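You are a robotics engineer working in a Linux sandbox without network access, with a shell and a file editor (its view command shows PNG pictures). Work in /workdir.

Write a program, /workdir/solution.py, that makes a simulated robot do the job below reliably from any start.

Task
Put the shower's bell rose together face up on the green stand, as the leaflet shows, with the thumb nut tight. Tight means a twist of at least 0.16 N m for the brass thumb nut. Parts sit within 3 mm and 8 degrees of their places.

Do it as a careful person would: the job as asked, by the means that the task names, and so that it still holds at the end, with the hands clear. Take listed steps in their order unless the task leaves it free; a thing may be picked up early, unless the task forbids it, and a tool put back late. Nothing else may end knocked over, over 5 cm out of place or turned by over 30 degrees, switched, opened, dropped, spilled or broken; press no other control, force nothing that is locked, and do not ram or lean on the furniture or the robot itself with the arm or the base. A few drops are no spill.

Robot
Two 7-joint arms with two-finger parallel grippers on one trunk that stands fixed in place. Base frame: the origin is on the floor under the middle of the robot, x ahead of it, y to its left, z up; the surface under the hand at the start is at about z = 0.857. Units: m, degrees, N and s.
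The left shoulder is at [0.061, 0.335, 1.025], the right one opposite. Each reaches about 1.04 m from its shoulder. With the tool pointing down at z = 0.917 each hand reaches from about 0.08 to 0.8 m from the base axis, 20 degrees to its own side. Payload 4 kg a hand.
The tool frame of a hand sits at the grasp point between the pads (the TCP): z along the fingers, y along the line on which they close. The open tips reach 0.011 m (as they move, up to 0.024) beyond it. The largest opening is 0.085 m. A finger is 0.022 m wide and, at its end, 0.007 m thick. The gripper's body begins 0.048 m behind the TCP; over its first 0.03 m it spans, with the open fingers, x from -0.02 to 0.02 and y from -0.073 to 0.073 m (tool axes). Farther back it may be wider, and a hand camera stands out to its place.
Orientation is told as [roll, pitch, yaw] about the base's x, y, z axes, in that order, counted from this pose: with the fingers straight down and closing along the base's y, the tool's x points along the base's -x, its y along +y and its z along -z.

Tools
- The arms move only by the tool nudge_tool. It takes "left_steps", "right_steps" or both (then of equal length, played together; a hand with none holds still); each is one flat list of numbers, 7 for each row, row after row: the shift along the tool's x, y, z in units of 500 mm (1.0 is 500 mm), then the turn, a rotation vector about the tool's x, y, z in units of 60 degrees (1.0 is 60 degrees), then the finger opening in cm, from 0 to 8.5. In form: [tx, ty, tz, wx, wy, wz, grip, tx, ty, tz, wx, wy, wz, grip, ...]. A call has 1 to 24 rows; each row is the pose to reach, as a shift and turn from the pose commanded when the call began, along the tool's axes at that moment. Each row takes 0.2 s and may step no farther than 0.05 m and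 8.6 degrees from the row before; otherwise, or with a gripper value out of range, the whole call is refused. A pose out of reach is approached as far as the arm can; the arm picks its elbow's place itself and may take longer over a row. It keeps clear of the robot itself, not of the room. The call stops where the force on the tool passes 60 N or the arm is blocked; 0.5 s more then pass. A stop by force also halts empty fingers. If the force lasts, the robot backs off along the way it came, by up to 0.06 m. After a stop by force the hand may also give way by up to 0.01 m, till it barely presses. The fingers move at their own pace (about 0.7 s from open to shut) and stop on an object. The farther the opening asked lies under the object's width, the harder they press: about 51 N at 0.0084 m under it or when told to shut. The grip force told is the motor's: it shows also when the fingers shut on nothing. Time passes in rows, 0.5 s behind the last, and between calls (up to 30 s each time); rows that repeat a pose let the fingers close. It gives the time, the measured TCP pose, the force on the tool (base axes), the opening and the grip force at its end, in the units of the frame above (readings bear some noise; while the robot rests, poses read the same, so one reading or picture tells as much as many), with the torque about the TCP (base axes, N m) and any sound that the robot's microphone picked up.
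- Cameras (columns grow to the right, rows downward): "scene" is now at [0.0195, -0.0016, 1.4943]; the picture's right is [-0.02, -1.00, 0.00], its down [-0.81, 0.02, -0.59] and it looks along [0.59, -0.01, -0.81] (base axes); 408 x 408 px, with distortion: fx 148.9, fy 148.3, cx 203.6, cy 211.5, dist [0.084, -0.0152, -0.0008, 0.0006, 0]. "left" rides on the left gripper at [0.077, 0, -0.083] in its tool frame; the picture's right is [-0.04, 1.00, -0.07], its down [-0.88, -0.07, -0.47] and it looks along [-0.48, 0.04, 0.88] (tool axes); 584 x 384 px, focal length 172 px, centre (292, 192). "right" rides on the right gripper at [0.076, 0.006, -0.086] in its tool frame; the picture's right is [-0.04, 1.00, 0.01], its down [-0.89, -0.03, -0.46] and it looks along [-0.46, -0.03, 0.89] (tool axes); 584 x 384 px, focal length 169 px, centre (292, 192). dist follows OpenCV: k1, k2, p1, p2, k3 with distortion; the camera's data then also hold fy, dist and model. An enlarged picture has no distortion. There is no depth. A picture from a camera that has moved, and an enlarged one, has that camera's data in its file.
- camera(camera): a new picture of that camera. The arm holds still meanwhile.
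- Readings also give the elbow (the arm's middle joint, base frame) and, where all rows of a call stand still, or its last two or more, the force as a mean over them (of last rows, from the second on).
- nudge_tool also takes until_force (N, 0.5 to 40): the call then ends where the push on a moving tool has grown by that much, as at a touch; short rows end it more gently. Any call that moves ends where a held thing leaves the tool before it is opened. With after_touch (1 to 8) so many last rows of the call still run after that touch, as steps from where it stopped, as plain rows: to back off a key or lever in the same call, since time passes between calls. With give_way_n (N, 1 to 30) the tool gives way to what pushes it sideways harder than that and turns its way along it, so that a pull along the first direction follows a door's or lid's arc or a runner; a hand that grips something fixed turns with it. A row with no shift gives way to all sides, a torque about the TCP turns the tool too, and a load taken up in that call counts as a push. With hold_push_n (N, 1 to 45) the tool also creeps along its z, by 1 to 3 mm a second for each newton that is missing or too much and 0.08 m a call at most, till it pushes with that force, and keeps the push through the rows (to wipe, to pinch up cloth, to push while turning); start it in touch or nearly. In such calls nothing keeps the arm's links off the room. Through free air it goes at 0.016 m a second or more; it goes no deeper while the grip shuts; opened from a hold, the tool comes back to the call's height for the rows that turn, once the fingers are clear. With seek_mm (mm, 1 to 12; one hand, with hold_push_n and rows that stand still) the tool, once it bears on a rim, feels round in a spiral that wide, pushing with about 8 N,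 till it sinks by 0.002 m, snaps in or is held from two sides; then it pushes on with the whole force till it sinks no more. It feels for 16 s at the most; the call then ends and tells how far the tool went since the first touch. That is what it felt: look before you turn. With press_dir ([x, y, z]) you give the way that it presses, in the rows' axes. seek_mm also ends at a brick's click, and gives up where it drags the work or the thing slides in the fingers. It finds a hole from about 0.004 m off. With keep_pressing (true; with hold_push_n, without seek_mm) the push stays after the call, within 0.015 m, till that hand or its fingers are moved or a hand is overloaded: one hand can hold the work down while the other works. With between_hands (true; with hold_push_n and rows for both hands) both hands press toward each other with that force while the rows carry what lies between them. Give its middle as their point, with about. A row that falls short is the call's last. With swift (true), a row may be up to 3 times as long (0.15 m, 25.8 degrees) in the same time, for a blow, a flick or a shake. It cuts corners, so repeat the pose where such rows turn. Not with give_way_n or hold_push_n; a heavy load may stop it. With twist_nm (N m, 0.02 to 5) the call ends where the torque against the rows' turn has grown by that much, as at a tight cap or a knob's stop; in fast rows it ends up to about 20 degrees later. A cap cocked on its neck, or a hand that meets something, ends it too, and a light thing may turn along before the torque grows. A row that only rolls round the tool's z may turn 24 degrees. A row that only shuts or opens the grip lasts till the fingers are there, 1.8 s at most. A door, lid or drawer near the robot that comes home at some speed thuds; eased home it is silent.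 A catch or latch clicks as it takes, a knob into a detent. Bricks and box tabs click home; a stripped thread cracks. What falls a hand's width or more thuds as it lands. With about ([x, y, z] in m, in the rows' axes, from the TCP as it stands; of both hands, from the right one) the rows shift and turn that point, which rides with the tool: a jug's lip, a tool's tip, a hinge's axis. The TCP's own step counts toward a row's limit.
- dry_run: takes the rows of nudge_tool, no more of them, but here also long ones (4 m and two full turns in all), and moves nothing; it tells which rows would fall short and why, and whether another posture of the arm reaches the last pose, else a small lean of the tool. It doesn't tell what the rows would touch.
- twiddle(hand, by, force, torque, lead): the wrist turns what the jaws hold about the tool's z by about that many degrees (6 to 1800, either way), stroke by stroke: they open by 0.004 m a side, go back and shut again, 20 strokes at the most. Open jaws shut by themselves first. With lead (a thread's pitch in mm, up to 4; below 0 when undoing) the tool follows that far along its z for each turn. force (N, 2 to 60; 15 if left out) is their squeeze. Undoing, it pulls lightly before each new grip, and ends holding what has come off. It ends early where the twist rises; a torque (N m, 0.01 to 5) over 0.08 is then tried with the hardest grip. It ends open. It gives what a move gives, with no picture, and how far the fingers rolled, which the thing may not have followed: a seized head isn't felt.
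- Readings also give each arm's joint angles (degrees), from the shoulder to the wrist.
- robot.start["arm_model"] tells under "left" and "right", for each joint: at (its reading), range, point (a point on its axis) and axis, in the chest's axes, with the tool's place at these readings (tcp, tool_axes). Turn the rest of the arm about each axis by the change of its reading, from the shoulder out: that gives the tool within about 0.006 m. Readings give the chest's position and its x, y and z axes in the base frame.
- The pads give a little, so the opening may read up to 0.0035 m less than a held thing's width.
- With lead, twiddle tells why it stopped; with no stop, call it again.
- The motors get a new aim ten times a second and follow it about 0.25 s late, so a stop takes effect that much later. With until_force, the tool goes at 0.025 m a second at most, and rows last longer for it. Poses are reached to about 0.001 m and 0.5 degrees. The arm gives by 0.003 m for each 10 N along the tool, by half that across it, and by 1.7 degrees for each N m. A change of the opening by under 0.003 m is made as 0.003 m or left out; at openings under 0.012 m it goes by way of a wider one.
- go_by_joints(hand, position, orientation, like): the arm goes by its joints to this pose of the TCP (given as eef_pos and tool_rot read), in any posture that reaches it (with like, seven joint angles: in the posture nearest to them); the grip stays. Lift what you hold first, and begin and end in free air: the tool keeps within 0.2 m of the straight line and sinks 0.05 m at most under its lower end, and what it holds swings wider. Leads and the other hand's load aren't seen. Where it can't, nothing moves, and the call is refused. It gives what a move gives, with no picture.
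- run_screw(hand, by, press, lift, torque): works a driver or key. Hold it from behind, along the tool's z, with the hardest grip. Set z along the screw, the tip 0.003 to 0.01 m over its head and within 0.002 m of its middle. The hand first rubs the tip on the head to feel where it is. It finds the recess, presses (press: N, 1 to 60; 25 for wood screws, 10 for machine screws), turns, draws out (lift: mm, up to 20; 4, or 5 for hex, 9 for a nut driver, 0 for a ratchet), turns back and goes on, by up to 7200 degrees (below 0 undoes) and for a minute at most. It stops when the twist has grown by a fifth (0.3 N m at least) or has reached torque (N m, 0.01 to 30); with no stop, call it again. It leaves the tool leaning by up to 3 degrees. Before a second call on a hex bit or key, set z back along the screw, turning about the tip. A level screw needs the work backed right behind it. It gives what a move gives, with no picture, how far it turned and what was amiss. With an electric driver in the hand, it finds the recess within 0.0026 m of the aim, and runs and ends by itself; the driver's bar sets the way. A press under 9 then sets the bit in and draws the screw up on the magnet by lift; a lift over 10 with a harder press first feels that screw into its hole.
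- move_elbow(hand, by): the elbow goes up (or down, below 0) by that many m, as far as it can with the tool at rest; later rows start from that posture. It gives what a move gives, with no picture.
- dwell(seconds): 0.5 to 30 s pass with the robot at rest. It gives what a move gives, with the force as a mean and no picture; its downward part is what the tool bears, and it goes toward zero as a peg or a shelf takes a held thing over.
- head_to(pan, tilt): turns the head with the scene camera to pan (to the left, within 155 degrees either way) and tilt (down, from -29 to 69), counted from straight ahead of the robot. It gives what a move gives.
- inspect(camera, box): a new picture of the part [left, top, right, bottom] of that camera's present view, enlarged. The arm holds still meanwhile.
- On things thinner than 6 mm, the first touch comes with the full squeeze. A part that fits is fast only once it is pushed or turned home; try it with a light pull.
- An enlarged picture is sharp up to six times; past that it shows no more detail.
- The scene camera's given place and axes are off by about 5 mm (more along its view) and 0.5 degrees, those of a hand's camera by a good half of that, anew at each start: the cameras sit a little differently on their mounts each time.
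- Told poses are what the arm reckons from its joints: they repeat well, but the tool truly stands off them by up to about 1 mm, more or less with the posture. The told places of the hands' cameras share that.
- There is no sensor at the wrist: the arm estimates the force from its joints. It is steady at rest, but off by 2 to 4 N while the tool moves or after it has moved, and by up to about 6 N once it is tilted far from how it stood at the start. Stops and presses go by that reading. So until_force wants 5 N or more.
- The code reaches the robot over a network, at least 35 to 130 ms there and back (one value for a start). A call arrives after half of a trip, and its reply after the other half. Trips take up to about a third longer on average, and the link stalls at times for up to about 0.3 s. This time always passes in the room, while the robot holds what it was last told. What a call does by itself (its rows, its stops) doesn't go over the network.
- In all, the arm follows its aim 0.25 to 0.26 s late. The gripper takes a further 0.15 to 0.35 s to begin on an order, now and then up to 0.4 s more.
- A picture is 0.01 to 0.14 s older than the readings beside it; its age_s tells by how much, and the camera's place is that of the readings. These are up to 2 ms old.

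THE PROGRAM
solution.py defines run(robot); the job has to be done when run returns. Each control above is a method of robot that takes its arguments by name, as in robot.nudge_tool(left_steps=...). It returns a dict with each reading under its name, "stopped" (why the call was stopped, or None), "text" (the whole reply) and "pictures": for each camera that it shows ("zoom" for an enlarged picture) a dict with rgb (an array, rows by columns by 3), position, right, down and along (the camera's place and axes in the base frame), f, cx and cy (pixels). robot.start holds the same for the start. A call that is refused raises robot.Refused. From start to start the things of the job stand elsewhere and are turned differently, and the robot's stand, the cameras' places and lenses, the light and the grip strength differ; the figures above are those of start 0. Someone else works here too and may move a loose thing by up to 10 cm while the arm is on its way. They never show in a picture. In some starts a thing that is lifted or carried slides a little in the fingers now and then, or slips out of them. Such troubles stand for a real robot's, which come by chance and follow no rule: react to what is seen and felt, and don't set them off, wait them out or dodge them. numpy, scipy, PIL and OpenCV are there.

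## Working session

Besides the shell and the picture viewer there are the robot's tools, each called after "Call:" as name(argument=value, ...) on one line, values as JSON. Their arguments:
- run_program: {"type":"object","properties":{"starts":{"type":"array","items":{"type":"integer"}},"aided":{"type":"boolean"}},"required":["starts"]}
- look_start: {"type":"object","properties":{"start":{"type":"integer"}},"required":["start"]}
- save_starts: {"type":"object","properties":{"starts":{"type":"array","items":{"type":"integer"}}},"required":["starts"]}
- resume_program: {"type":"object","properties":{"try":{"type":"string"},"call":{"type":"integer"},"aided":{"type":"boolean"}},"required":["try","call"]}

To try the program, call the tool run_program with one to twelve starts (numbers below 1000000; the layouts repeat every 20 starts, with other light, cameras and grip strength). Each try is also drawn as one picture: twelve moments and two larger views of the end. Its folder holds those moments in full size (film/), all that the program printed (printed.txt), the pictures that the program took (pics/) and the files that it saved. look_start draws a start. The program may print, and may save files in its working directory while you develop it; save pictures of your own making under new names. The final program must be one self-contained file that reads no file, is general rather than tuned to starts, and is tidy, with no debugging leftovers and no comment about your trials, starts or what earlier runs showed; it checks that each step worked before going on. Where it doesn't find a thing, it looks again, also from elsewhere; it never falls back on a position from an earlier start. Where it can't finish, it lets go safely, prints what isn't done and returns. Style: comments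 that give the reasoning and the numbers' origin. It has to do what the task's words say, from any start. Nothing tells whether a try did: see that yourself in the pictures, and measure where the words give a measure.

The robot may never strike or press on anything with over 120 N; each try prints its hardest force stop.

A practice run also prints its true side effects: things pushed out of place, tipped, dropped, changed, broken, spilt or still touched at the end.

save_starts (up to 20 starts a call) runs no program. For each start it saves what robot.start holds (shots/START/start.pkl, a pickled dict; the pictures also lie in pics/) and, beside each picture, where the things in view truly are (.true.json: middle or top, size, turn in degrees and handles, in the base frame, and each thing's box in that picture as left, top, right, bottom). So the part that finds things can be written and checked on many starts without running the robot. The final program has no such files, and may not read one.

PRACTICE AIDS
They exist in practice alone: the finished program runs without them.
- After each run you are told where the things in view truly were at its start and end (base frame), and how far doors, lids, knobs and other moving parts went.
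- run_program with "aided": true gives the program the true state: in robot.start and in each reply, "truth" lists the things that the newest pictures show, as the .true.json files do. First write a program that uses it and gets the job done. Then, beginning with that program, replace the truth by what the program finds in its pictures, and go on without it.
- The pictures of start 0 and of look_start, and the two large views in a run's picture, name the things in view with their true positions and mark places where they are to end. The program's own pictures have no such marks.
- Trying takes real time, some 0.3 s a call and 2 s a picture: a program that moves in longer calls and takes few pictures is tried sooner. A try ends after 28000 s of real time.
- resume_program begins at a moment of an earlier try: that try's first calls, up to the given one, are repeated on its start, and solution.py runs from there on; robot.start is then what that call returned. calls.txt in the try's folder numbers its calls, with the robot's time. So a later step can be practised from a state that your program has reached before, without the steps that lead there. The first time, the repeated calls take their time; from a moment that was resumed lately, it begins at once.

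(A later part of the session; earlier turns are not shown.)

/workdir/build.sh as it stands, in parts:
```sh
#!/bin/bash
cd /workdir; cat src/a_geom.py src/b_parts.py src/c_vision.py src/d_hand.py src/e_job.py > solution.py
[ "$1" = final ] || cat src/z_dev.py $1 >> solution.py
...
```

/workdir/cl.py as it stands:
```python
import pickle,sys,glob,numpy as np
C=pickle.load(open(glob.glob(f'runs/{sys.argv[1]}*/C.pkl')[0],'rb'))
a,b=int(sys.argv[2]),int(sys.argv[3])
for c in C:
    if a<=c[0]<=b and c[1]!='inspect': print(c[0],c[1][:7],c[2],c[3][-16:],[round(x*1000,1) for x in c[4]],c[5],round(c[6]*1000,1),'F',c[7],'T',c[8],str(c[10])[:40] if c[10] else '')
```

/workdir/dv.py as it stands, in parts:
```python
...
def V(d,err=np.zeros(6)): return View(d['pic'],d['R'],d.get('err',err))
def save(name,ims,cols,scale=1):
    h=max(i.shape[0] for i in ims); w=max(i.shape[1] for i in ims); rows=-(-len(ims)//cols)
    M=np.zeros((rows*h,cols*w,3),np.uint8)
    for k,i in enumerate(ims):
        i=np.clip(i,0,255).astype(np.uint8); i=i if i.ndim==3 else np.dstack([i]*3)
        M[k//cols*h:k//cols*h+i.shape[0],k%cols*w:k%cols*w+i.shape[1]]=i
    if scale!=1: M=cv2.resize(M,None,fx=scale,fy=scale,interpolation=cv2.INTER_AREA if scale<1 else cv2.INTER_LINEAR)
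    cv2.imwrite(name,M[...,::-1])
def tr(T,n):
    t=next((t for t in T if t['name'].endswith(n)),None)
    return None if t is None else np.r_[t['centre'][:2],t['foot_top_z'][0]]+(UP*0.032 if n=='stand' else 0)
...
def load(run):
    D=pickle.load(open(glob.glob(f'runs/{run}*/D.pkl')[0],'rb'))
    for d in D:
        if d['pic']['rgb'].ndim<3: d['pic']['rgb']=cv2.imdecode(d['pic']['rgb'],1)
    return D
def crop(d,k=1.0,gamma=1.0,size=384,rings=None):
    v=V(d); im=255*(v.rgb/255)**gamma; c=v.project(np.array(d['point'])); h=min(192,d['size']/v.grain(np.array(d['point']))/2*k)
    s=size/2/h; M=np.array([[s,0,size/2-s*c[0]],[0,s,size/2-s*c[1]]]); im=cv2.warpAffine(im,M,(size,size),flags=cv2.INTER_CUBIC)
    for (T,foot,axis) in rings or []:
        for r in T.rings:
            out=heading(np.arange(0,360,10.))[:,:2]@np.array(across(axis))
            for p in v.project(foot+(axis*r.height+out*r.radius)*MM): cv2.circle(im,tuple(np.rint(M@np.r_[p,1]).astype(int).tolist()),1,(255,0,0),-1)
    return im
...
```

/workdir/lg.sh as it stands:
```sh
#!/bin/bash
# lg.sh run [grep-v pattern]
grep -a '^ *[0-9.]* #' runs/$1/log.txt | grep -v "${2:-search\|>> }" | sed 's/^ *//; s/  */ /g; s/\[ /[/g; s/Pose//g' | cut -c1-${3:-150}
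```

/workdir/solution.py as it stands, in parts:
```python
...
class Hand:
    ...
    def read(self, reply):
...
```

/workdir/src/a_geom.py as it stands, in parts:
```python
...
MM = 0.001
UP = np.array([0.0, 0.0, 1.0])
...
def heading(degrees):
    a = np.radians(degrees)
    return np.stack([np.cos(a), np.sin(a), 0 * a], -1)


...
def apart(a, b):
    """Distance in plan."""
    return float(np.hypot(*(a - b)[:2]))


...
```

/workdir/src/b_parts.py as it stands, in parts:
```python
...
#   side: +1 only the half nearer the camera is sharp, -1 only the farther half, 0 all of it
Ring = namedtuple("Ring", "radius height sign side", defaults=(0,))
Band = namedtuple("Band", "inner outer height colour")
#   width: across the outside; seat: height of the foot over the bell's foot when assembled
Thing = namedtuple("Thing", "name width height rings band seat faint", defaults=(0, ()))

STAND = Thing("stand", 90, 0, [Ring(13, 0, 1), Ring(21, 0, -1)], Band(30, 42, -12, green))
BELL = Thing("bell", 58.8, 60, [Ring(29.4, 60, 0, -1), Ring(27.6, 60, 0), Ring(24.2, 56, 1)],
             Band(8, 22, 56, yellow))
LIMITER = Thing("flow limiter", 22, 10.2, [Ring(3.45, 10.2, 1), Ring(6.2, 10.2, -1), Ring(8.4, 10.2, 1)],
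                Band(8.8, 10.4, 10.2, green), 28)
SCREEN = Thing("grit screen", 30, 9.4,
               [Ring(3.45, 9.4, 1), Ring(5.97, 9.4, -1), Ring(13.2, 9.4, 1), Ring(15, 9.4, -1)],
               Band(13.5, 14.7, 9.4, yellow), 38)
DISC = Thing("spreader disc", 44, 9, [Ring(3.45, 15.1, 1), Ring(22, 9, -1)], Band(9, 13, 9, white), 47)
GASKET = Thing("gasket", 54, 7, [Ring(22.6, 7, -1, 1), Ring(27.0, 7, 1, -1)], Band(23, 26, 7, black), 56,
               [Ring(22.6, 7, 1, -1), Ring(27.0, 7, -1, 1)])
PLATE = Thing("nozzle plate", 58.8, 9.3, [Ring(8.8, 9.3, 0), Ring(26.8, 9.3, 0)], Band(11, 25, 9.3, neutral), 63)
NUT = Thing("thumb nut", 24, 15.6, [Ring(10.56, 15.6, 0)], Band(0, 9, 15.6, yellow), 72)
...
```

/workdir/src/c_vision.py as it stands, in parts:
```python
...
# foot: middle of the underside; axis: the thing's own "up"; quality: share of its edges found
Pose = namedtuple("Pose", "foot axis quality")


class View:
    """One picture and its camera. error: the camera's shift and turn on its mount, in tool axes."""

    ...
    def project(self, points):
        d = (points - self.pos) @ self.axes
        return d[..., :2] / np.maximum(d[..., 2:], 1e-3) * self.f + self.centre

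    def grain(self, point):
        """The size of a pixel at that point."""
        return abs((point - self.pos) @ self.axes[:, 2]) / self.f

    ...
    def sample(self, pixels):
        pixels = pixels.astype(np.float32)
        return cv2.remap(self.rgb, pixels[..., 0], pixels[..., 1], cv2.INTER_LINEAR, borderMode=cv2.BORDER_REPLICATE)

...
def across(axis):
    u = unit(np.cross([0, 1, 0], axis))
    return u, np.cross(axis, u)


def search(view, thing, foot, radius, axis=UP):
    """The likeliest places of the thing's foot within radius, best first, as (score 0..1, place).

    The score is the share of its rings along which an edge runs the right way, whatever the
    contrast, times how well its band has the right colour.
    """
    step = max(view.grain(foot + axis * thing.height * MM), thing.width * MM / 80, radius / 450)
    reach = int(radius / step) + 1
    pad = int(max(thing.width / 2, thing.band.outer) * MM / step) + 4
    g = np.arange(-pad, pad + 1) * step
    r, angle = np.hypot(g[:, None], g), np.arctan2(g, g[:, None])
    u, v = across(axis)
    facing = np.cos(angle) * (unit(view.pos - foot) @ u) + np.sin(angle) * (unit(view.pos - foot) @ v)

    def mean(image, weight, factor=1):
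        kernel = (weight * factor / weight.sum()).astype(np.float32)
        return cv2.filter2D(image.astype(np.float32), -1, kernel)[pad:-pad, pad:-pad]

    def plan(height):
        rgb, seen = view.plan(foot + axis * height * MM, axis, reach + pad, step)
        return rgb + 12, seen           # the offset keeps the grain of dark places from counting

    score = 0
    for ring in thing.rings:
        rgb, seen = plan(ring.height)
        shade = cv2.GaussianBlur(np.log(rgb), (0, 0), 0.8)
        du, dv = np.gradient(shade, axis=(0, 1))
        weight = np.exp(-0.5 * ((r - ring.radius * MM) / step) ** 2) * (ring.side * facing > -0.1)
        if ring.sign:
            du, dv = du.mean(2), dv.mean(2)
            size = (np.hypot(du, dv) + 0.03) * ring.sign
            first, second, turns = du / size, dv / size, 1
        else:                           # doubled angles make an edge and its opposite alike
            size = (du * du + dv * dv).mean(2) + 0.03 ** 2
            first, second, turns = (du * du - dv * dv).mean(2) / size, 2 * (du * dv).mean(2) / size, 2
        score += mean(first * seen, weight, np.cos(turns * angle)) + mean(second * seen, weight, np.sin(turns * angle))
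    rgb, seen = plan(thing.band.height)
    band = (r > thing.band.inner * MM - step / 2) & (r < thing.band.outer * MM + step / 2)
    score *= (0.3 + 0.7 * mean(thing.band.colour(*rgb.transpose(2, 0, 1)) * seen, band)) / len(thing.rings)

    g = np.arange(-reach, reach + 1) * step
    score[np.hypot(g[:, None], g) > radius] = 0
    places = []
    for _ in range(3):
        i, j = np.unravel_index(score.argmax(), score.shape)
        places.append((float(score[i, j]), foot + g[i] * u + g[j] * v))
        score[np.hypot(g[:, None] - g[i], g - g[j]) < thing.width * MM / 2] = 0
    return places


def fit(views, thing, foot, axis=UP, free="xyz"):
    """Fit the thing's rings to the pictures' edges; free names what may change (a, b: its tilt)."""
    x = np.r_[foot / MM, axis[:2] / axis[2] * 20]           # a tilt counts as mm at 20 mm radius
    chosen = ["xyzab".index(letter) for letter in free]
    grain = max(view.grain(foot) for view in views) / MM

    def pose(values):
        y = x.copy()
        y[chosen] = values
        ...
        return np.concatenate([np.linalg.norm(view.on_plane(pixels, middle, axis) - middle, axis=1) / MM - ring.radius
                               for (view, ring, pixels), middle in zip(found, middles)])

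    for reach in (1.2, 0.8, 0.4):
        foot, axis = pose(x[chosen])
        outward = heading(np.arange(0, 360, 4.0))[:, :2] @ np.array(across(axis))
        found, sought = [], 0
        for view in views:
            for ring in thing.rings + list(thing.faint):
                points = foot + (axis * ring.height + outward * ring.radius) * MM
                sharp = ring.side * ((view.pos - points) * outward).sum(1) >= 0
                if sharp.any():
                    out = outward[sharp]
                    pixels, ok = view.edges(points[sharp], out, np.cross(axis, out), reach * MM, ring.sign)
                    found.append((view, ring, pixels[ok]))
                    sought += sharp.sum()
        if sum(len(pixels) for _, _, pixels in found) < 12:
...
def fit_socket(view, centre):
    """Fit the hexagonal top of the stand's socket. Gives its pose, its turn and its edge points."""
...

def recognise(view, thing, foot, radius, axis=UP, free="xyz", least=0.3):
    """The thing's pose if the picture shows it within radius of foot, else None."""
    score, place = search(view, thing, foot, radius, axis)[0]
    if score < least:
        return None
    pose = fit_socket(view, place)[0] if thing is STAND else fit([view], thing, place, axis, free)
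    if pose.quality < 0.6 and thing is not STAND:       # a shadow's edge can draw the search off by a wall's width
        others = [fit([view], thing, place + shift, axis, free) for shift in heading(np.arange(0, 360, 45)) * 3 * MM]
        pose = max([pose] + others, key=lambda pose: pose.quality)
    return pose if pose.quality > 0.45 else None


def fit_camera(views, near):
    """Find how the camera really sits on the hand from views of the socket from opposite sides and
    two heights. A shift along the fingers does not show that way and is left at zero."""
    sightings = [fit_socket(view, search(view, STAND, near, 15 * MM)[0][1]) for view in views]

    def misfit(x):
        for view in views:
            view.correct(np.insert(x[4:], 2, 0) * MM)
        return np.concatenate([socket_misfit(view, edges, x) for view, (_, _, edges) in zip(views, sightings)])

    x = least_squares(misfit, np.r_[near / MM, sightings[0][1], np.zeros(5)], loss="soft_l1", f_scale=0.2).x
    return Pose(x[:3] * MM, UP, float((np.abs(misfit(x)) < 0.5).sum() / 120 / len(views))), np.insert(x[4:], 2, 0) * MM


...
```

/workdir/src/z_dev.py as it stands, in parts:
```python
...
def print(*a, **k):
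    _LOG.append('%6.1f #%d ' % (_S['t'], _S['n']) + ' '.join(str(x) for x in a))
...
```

View /workdir/runs/021_start41/film.png

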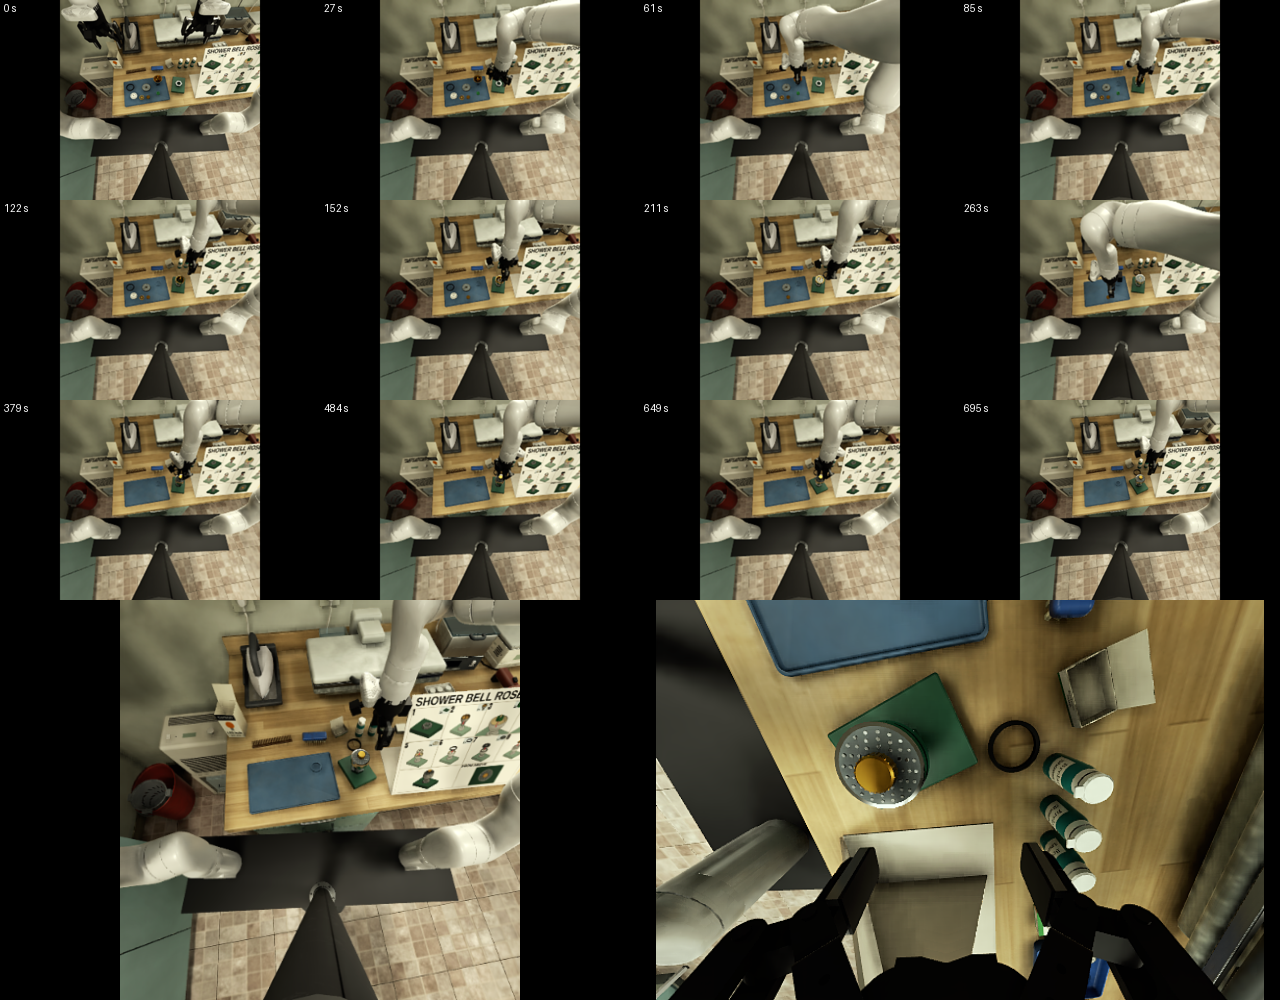

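```bash
cd /workdir && ./lg.sh 021_start41 'search\|>> ' 140 | awk '{n=substr($2,2)+0} n>=176 && n<=190' | sed 's/^[0-9.]* //' | grep -v 'q0.[12]' | head -20; python3 cl.py 021_start41 178 188 | cut -c1-150; python3 cl.py 021_start41 244 247 | cut -c1-150
cat > /tmp/s.py <<'E'
exec(open('dv.py').read())
D=load('021_start41'); I=[i for i,d in enumerate(D) if 178<=d['n']<=190]
save('pics/m.png',[crop(D[i],gamma=.6) for i in I][-4:],4)
E
python3 /tmp/s.py
cat > x1.py <<'E'
import numpy as np
def run(robot):
    out=[]
    def yaws():
        r=robot.inspect(camera='right',box=[200,150,384,300])
        return ' '.join('%s %d z%d'%(t['name'].split()[-1],t['yaw'],t['foot_top_z'][0]*1000) for t in r['truth'] if t['name'].split()[-1] in('stand','bell','nut') and 'foot_top_z' in t)
    def st(r): return '%s %s gap%.1f F%s T%s j7 %.0f %s'%([round(x*1000,1) for x in r['right_eef_pos']],r['right_tool_rot'][2],r['right_finger_gap']*1000,r['right_force'],r['right_torque'][2],r['right_joint angles'][6],str(r['stopped'])[:60])
    def roll(deg,grip,n=1,rest=0,**k):
        rows=[[0,0,0,0,0,deg*(i+1)/n/60,grip] for i in range(n)]+[[0,0,0,0,0,deg/60,grip]]*rest
        return robot.nudge_tool(right_steps=np.ravel(rows).tolist(),**k)
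    out.append(yaws())
    for k in range(3):
        r=robot.twiddle(hand='right',by=1800,force=15,torque=0.06,lead=1.0)
        out.append('twiddle t%.0f %s %s %s'%(r['t'],r.get('fingers rolled'),r.get('strokes'),st(r)))
        if r['stopped']: break
    out.append(yaws())
    j7=r['right_joint angles'][6]
    back=-(80-j7)
    while back<-1:
        d=max(back,-160); r=roll(d,3.5,n=10); back-=d
    out.append('back '+st(r))
    r=roll(0,0,rest=3); out.append('shut '+st(r))
    r=roll(0,0,n=12,hold_push_n=15,keep_pressing=True); out.append('push '+st(r)+yaws())
    for k in range(22):
        r=roll(3,0,n=3,rest=3,hold_push_n=15,keep_pressing=True); out.append('%d '%(3*k+3)+st(r)+' '+yaws())
        if abs(r['right_torque'][2])>0.9: break
    open('log.txt','w').write('\n'.join(out))
E
cp x1.py solution.py
```

```text
#177 fit [v51] bell xy ([350.3 -135.3 886. ] ax[0. 0.] q0.97) TRUE [351, -135] z[886, 966] yaw-134 tilt0
#177 << measure bell ([350.3 -135.3 886. ] ax[0. 0.] q0.97) gap 6.5
#177 << carry gasket [350.3 -135.3 886. ] gap 6.5
#181 fit [v52] gasket xyzab ([350.4 -136.1 951.9] ax[-0.2 0. ] q0.68) TRUE [350, -136] z[952, 959] yaw-175 tilt0
#181 fit [v52] gasket xyz ([350.3 -136. 952.1] ax[0. -0.1] q0.67) TRUE [350, -136] z[952, 959] yaw-175 tilt0
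#181 << in_hand gasket ([-1. 23.7 25.4] ax[0.1 -0.3] q0.67) gap 6.5
#182 depth 0.019513956994432702 0.0002743667618321233
#184 << put gasket True gap 10.7
#189 fit [v53] gasket xyz ([350.7 -133.6 941.9] ax[0. 0.] q0.47) 
#189 fit [v53] gasket xyz ([351.3 -133.9 939.6] ax[0. 0.] q0.31) 
#189 fit [v53] gasket xyz ([350.9 -130.4 944.6] ax[0. 0.] q0.44) 
#189 fit [v53,v54] gasket xyzab ([350.8 -133.5 942.1] ax[-0.1 -0.1] q0.30) 
#189 seated gasket [0.4 1.8 0. ] [-0.1 -0.1] 0.3
#189 << is_seated gasket True gap 85.3
178 nudge_t 212.5 /put:gasket [327.0, -135.2, 1009.7] [-0.3, 0.1, -89.8] 6.5 F [0.9, 0.4, -0.2] T [-0.01, 0.04, -0.02] 
179 nudge_t 213.7 /put:gasket [326.6, -135.2, 976.2] [-0.3, 0.1, -89.8] 6.5 F [0.9, 1.4, 1.3] T [-0.25, 0.32, -0.03] 
180 nudge_t 214.7 /put:gasket [326.7, -135.2, 977.6] [-0.3, 0.2, -89.8] 6.5 F [0.5, 0.9, 0.5] T [-0.29, 0.12, -0.16] 
182 nudge_t 216.1 /put:gasket [326.4, -135.4, 972.1] [-0.4, 0.1, -89.8] 6.5 F [0.3, 1.7, -0.4] T [-0.23, 0.08, 0.05] 
183 nudge_t 217.7 /put:gasket [326.4, -135.4, 972.2] [-0.3, 0.1, -89.8] 10.7 F [0.2, 1.7, -0.3] T [-0.22, 0.09, 0.04] 
184 nudge_t 218.7 /put:gasket [327.2, -135.2, 1006.0] [-0.2, 0.2, -89.8] 10.7 F [-1.6, 1.2, 0.6] T [-0.11, -0.23, -0.07] 
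185 nudge_t 220.3 is_seated:gasket [327.3, -135.7, 1005.8] [-0.3, 0.1, -90.0] 85.3 F [-0.9, 0.3, 1.7] T [-0.08, -0.12, -0.09] 
186 nudge_t 221.6 is_seated:gasket [351.0, -135.7, 1005.1] [-0.3, 0.1, -90.0] 85.3 F [-1.2, 1.9, 0.7] T [-0.31, -0.15, 0.06] 
188 nudge_t 223.1 is_seated:gasket [395.8, -180.5, 1005.2] [-0.3, 0.1, -90.0] 85.3 F [-0.7, 1.0, 2.5] T [-0.2, -0.05, -0.1] 
245 nudge_t 285.3 /put:nut [350.3, -135.1, 994.3] [0.1, 0.4, -90.2] 23.5 F [-1.5, 2.9, 1.4] T [-0.56, -0.21, -0.17] stopped in row 6 (right hand): the
246 nudge_t 286.7 /put:nut [350.4, -135.1, 994.3] [0.1, 0.4, -90.2] 23.5 F [-1.6, 2.9, 1.6] T [-0.57, -0.24, -0.21] stopped in row 4 (right hand): the
247 twiddle 295.7 /tighten [349.9, -136.0, 993.4] [-0.2, -0.4, 90.2] 35.5 F [-0.6, 2.8, 1.7] T [-0.53, -0.15, -0.03] 
```

View /workdir/pics/m.png

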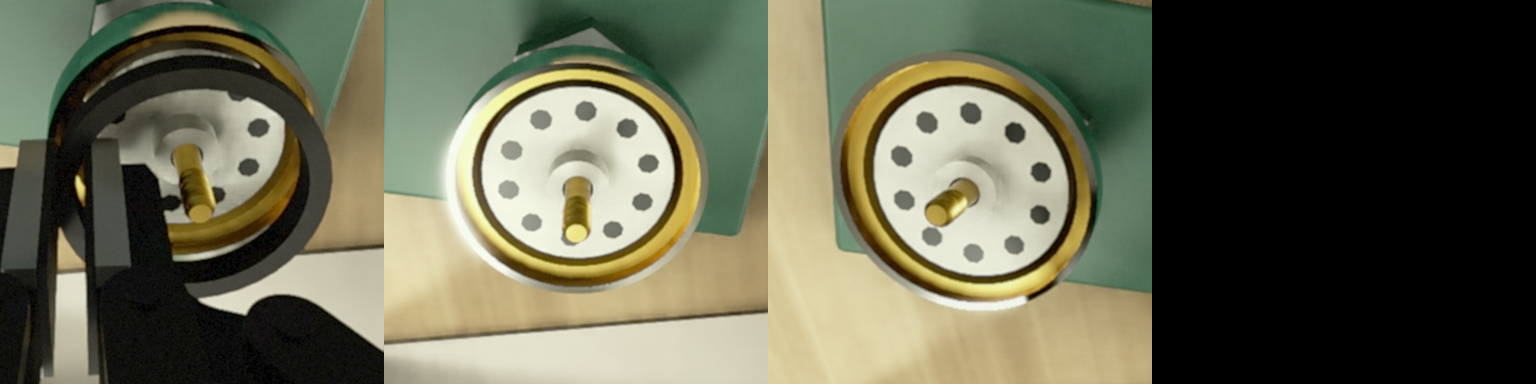

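Call:
resume_program(try="021_start41", call=246, aided=true)

```text
start 41: the program ran to its end; ended at 558 s after 54 calls; force stops 0; side effects: rose nut is still touched; picture: runs/022_start41/film.png
truly, at the start (base frame, m): green holding stand middle [0.351, -0.135, 0.881], turned -10.0 degrees; chrome bell middle [0.369, 0.007, 0.911], turned -112.0 degrees; green flow limiter middle [0.291, 0.008, 0.876], turned -58.0 degrees; yellow grit screen middle [0.262, 0.118, 0.876], turned -128.0 degrees; white spreader disc middle [0.277, 0.171, 0.879], turned -169.0 degrees; black rubber gasket middle [0.344, 0.2, 0.875], turned -174.0 degrees; grey nozzle plate middle [0.338, 0.089, 0.876], turned 51.0 degrees; brass thumb nut middle [0.262, 0.074, 0.879], turned -16.0 degrees; mini shower gel bottle flip top middle [0.511, -0.161, 0.94], turned to -0.0 degrees (shut 0.0, open 150.0); mini shower gel bottle flip top middle [0.514, -0.21, 0.94], turned to -0.0 degrees (shut 0.0, open 150.0); mini shower gel bottle flip top middle [0.521, -0.259, 0.94], turned to -0.0 degrees (shut 0.0, open 150.0); mini shower gel bottle middle [0.512, -0.161, 0.9], turned -84.0 degrees; mini shower gel bottle middle [0.515, -0.21, 0.9], turned -84.0 degrees; mini shower gel bottle middle [0.522, -0.259, 0.9], turned -84.0 degrees; empty bulb box middle [0.554, 0.302, 0.943], turned -93.0 degrees; comb middle [0.488, 0.17, 0.868], turned 100.0 degrees
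truly, at the end (base frame, m): green holding stand middle [0.349, -0.133, 0.881], turned -11.0 degrees; chrome bell middle [0.349, -0.133, 0.926], turned -135.0 degrees; green flow limiter middle [0.349, -0.132, 0.919], turned -57.0 degrees; yellow grit screen middle [0.349, -0.132, 0.928], turned -133.0 degrees; white spreader disc middle [0.35, -0.133, 0.94], turned -170.0 degrees; black rubber gasket middle [0.462, -0.139, 0.869], turned 158.0 degrees; grey nozzle plate middle [0.35, -0.132, 0.952], turned 50.0 degrees; brass thumb nut middle [0.349, -0.133, 0.965], turned -138.0 degrees; mini shower gel bottle flip top middle [0.511, -0.161, 0.94], turned to -0.0 degrees (shut 0.0, open 150.0); mini shower gel bottle middle [0.512, -0.161, 0.9], turned -84.0 degrees; mini shower gel bottle flip top middle [0.514, -0.21, 0.94], turned to -0.0 degrees (shut 0.0, open 150.0); mini shower gel bottle middle [0.515, -0.21, 0.9], turned -84.0 degrees; mini shower gel bottle flip top middle [0.521, -0.259, 0.94], turned to -0.0 degrees (shut 0.0, open 150.0); empty soap pack middle [0.533, -0.084, 0.887], turned -64.0 degrees; nail brush middle [0.492, 0.01, 0.88], turned 91.0 degrees; mini shower gel bottle middle [0.522, -0.259, 0.9], turned -84.0 degrees
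truly, parts that move: mini shower gel bottle flip top turns from 0 (shut) to 150 (open) degrees: -0 at the start, -0 to -0 on the way, -0 at the end; mini shower gel bottle flip top turns from 0 (shut) to 150 (open) degrees: -0 at the start, -0 to -0 on the way, -0 at the end; mini shower gel bottle flip top turns from 0 (shut) to 150 (open) degrees: -0 at the start, -0 to -0 on the way, -0 at the end; left top bench drawer slides from 0 (shut) to 400 (open) mm: 0 at the start, 0 to 0 on the way, 0 at the end; mini shower gel bottle flip top turns from 0 (shut) to 150 (open) degrees: -0 at the start, -0 to -0 on the way, -0 at the end
```

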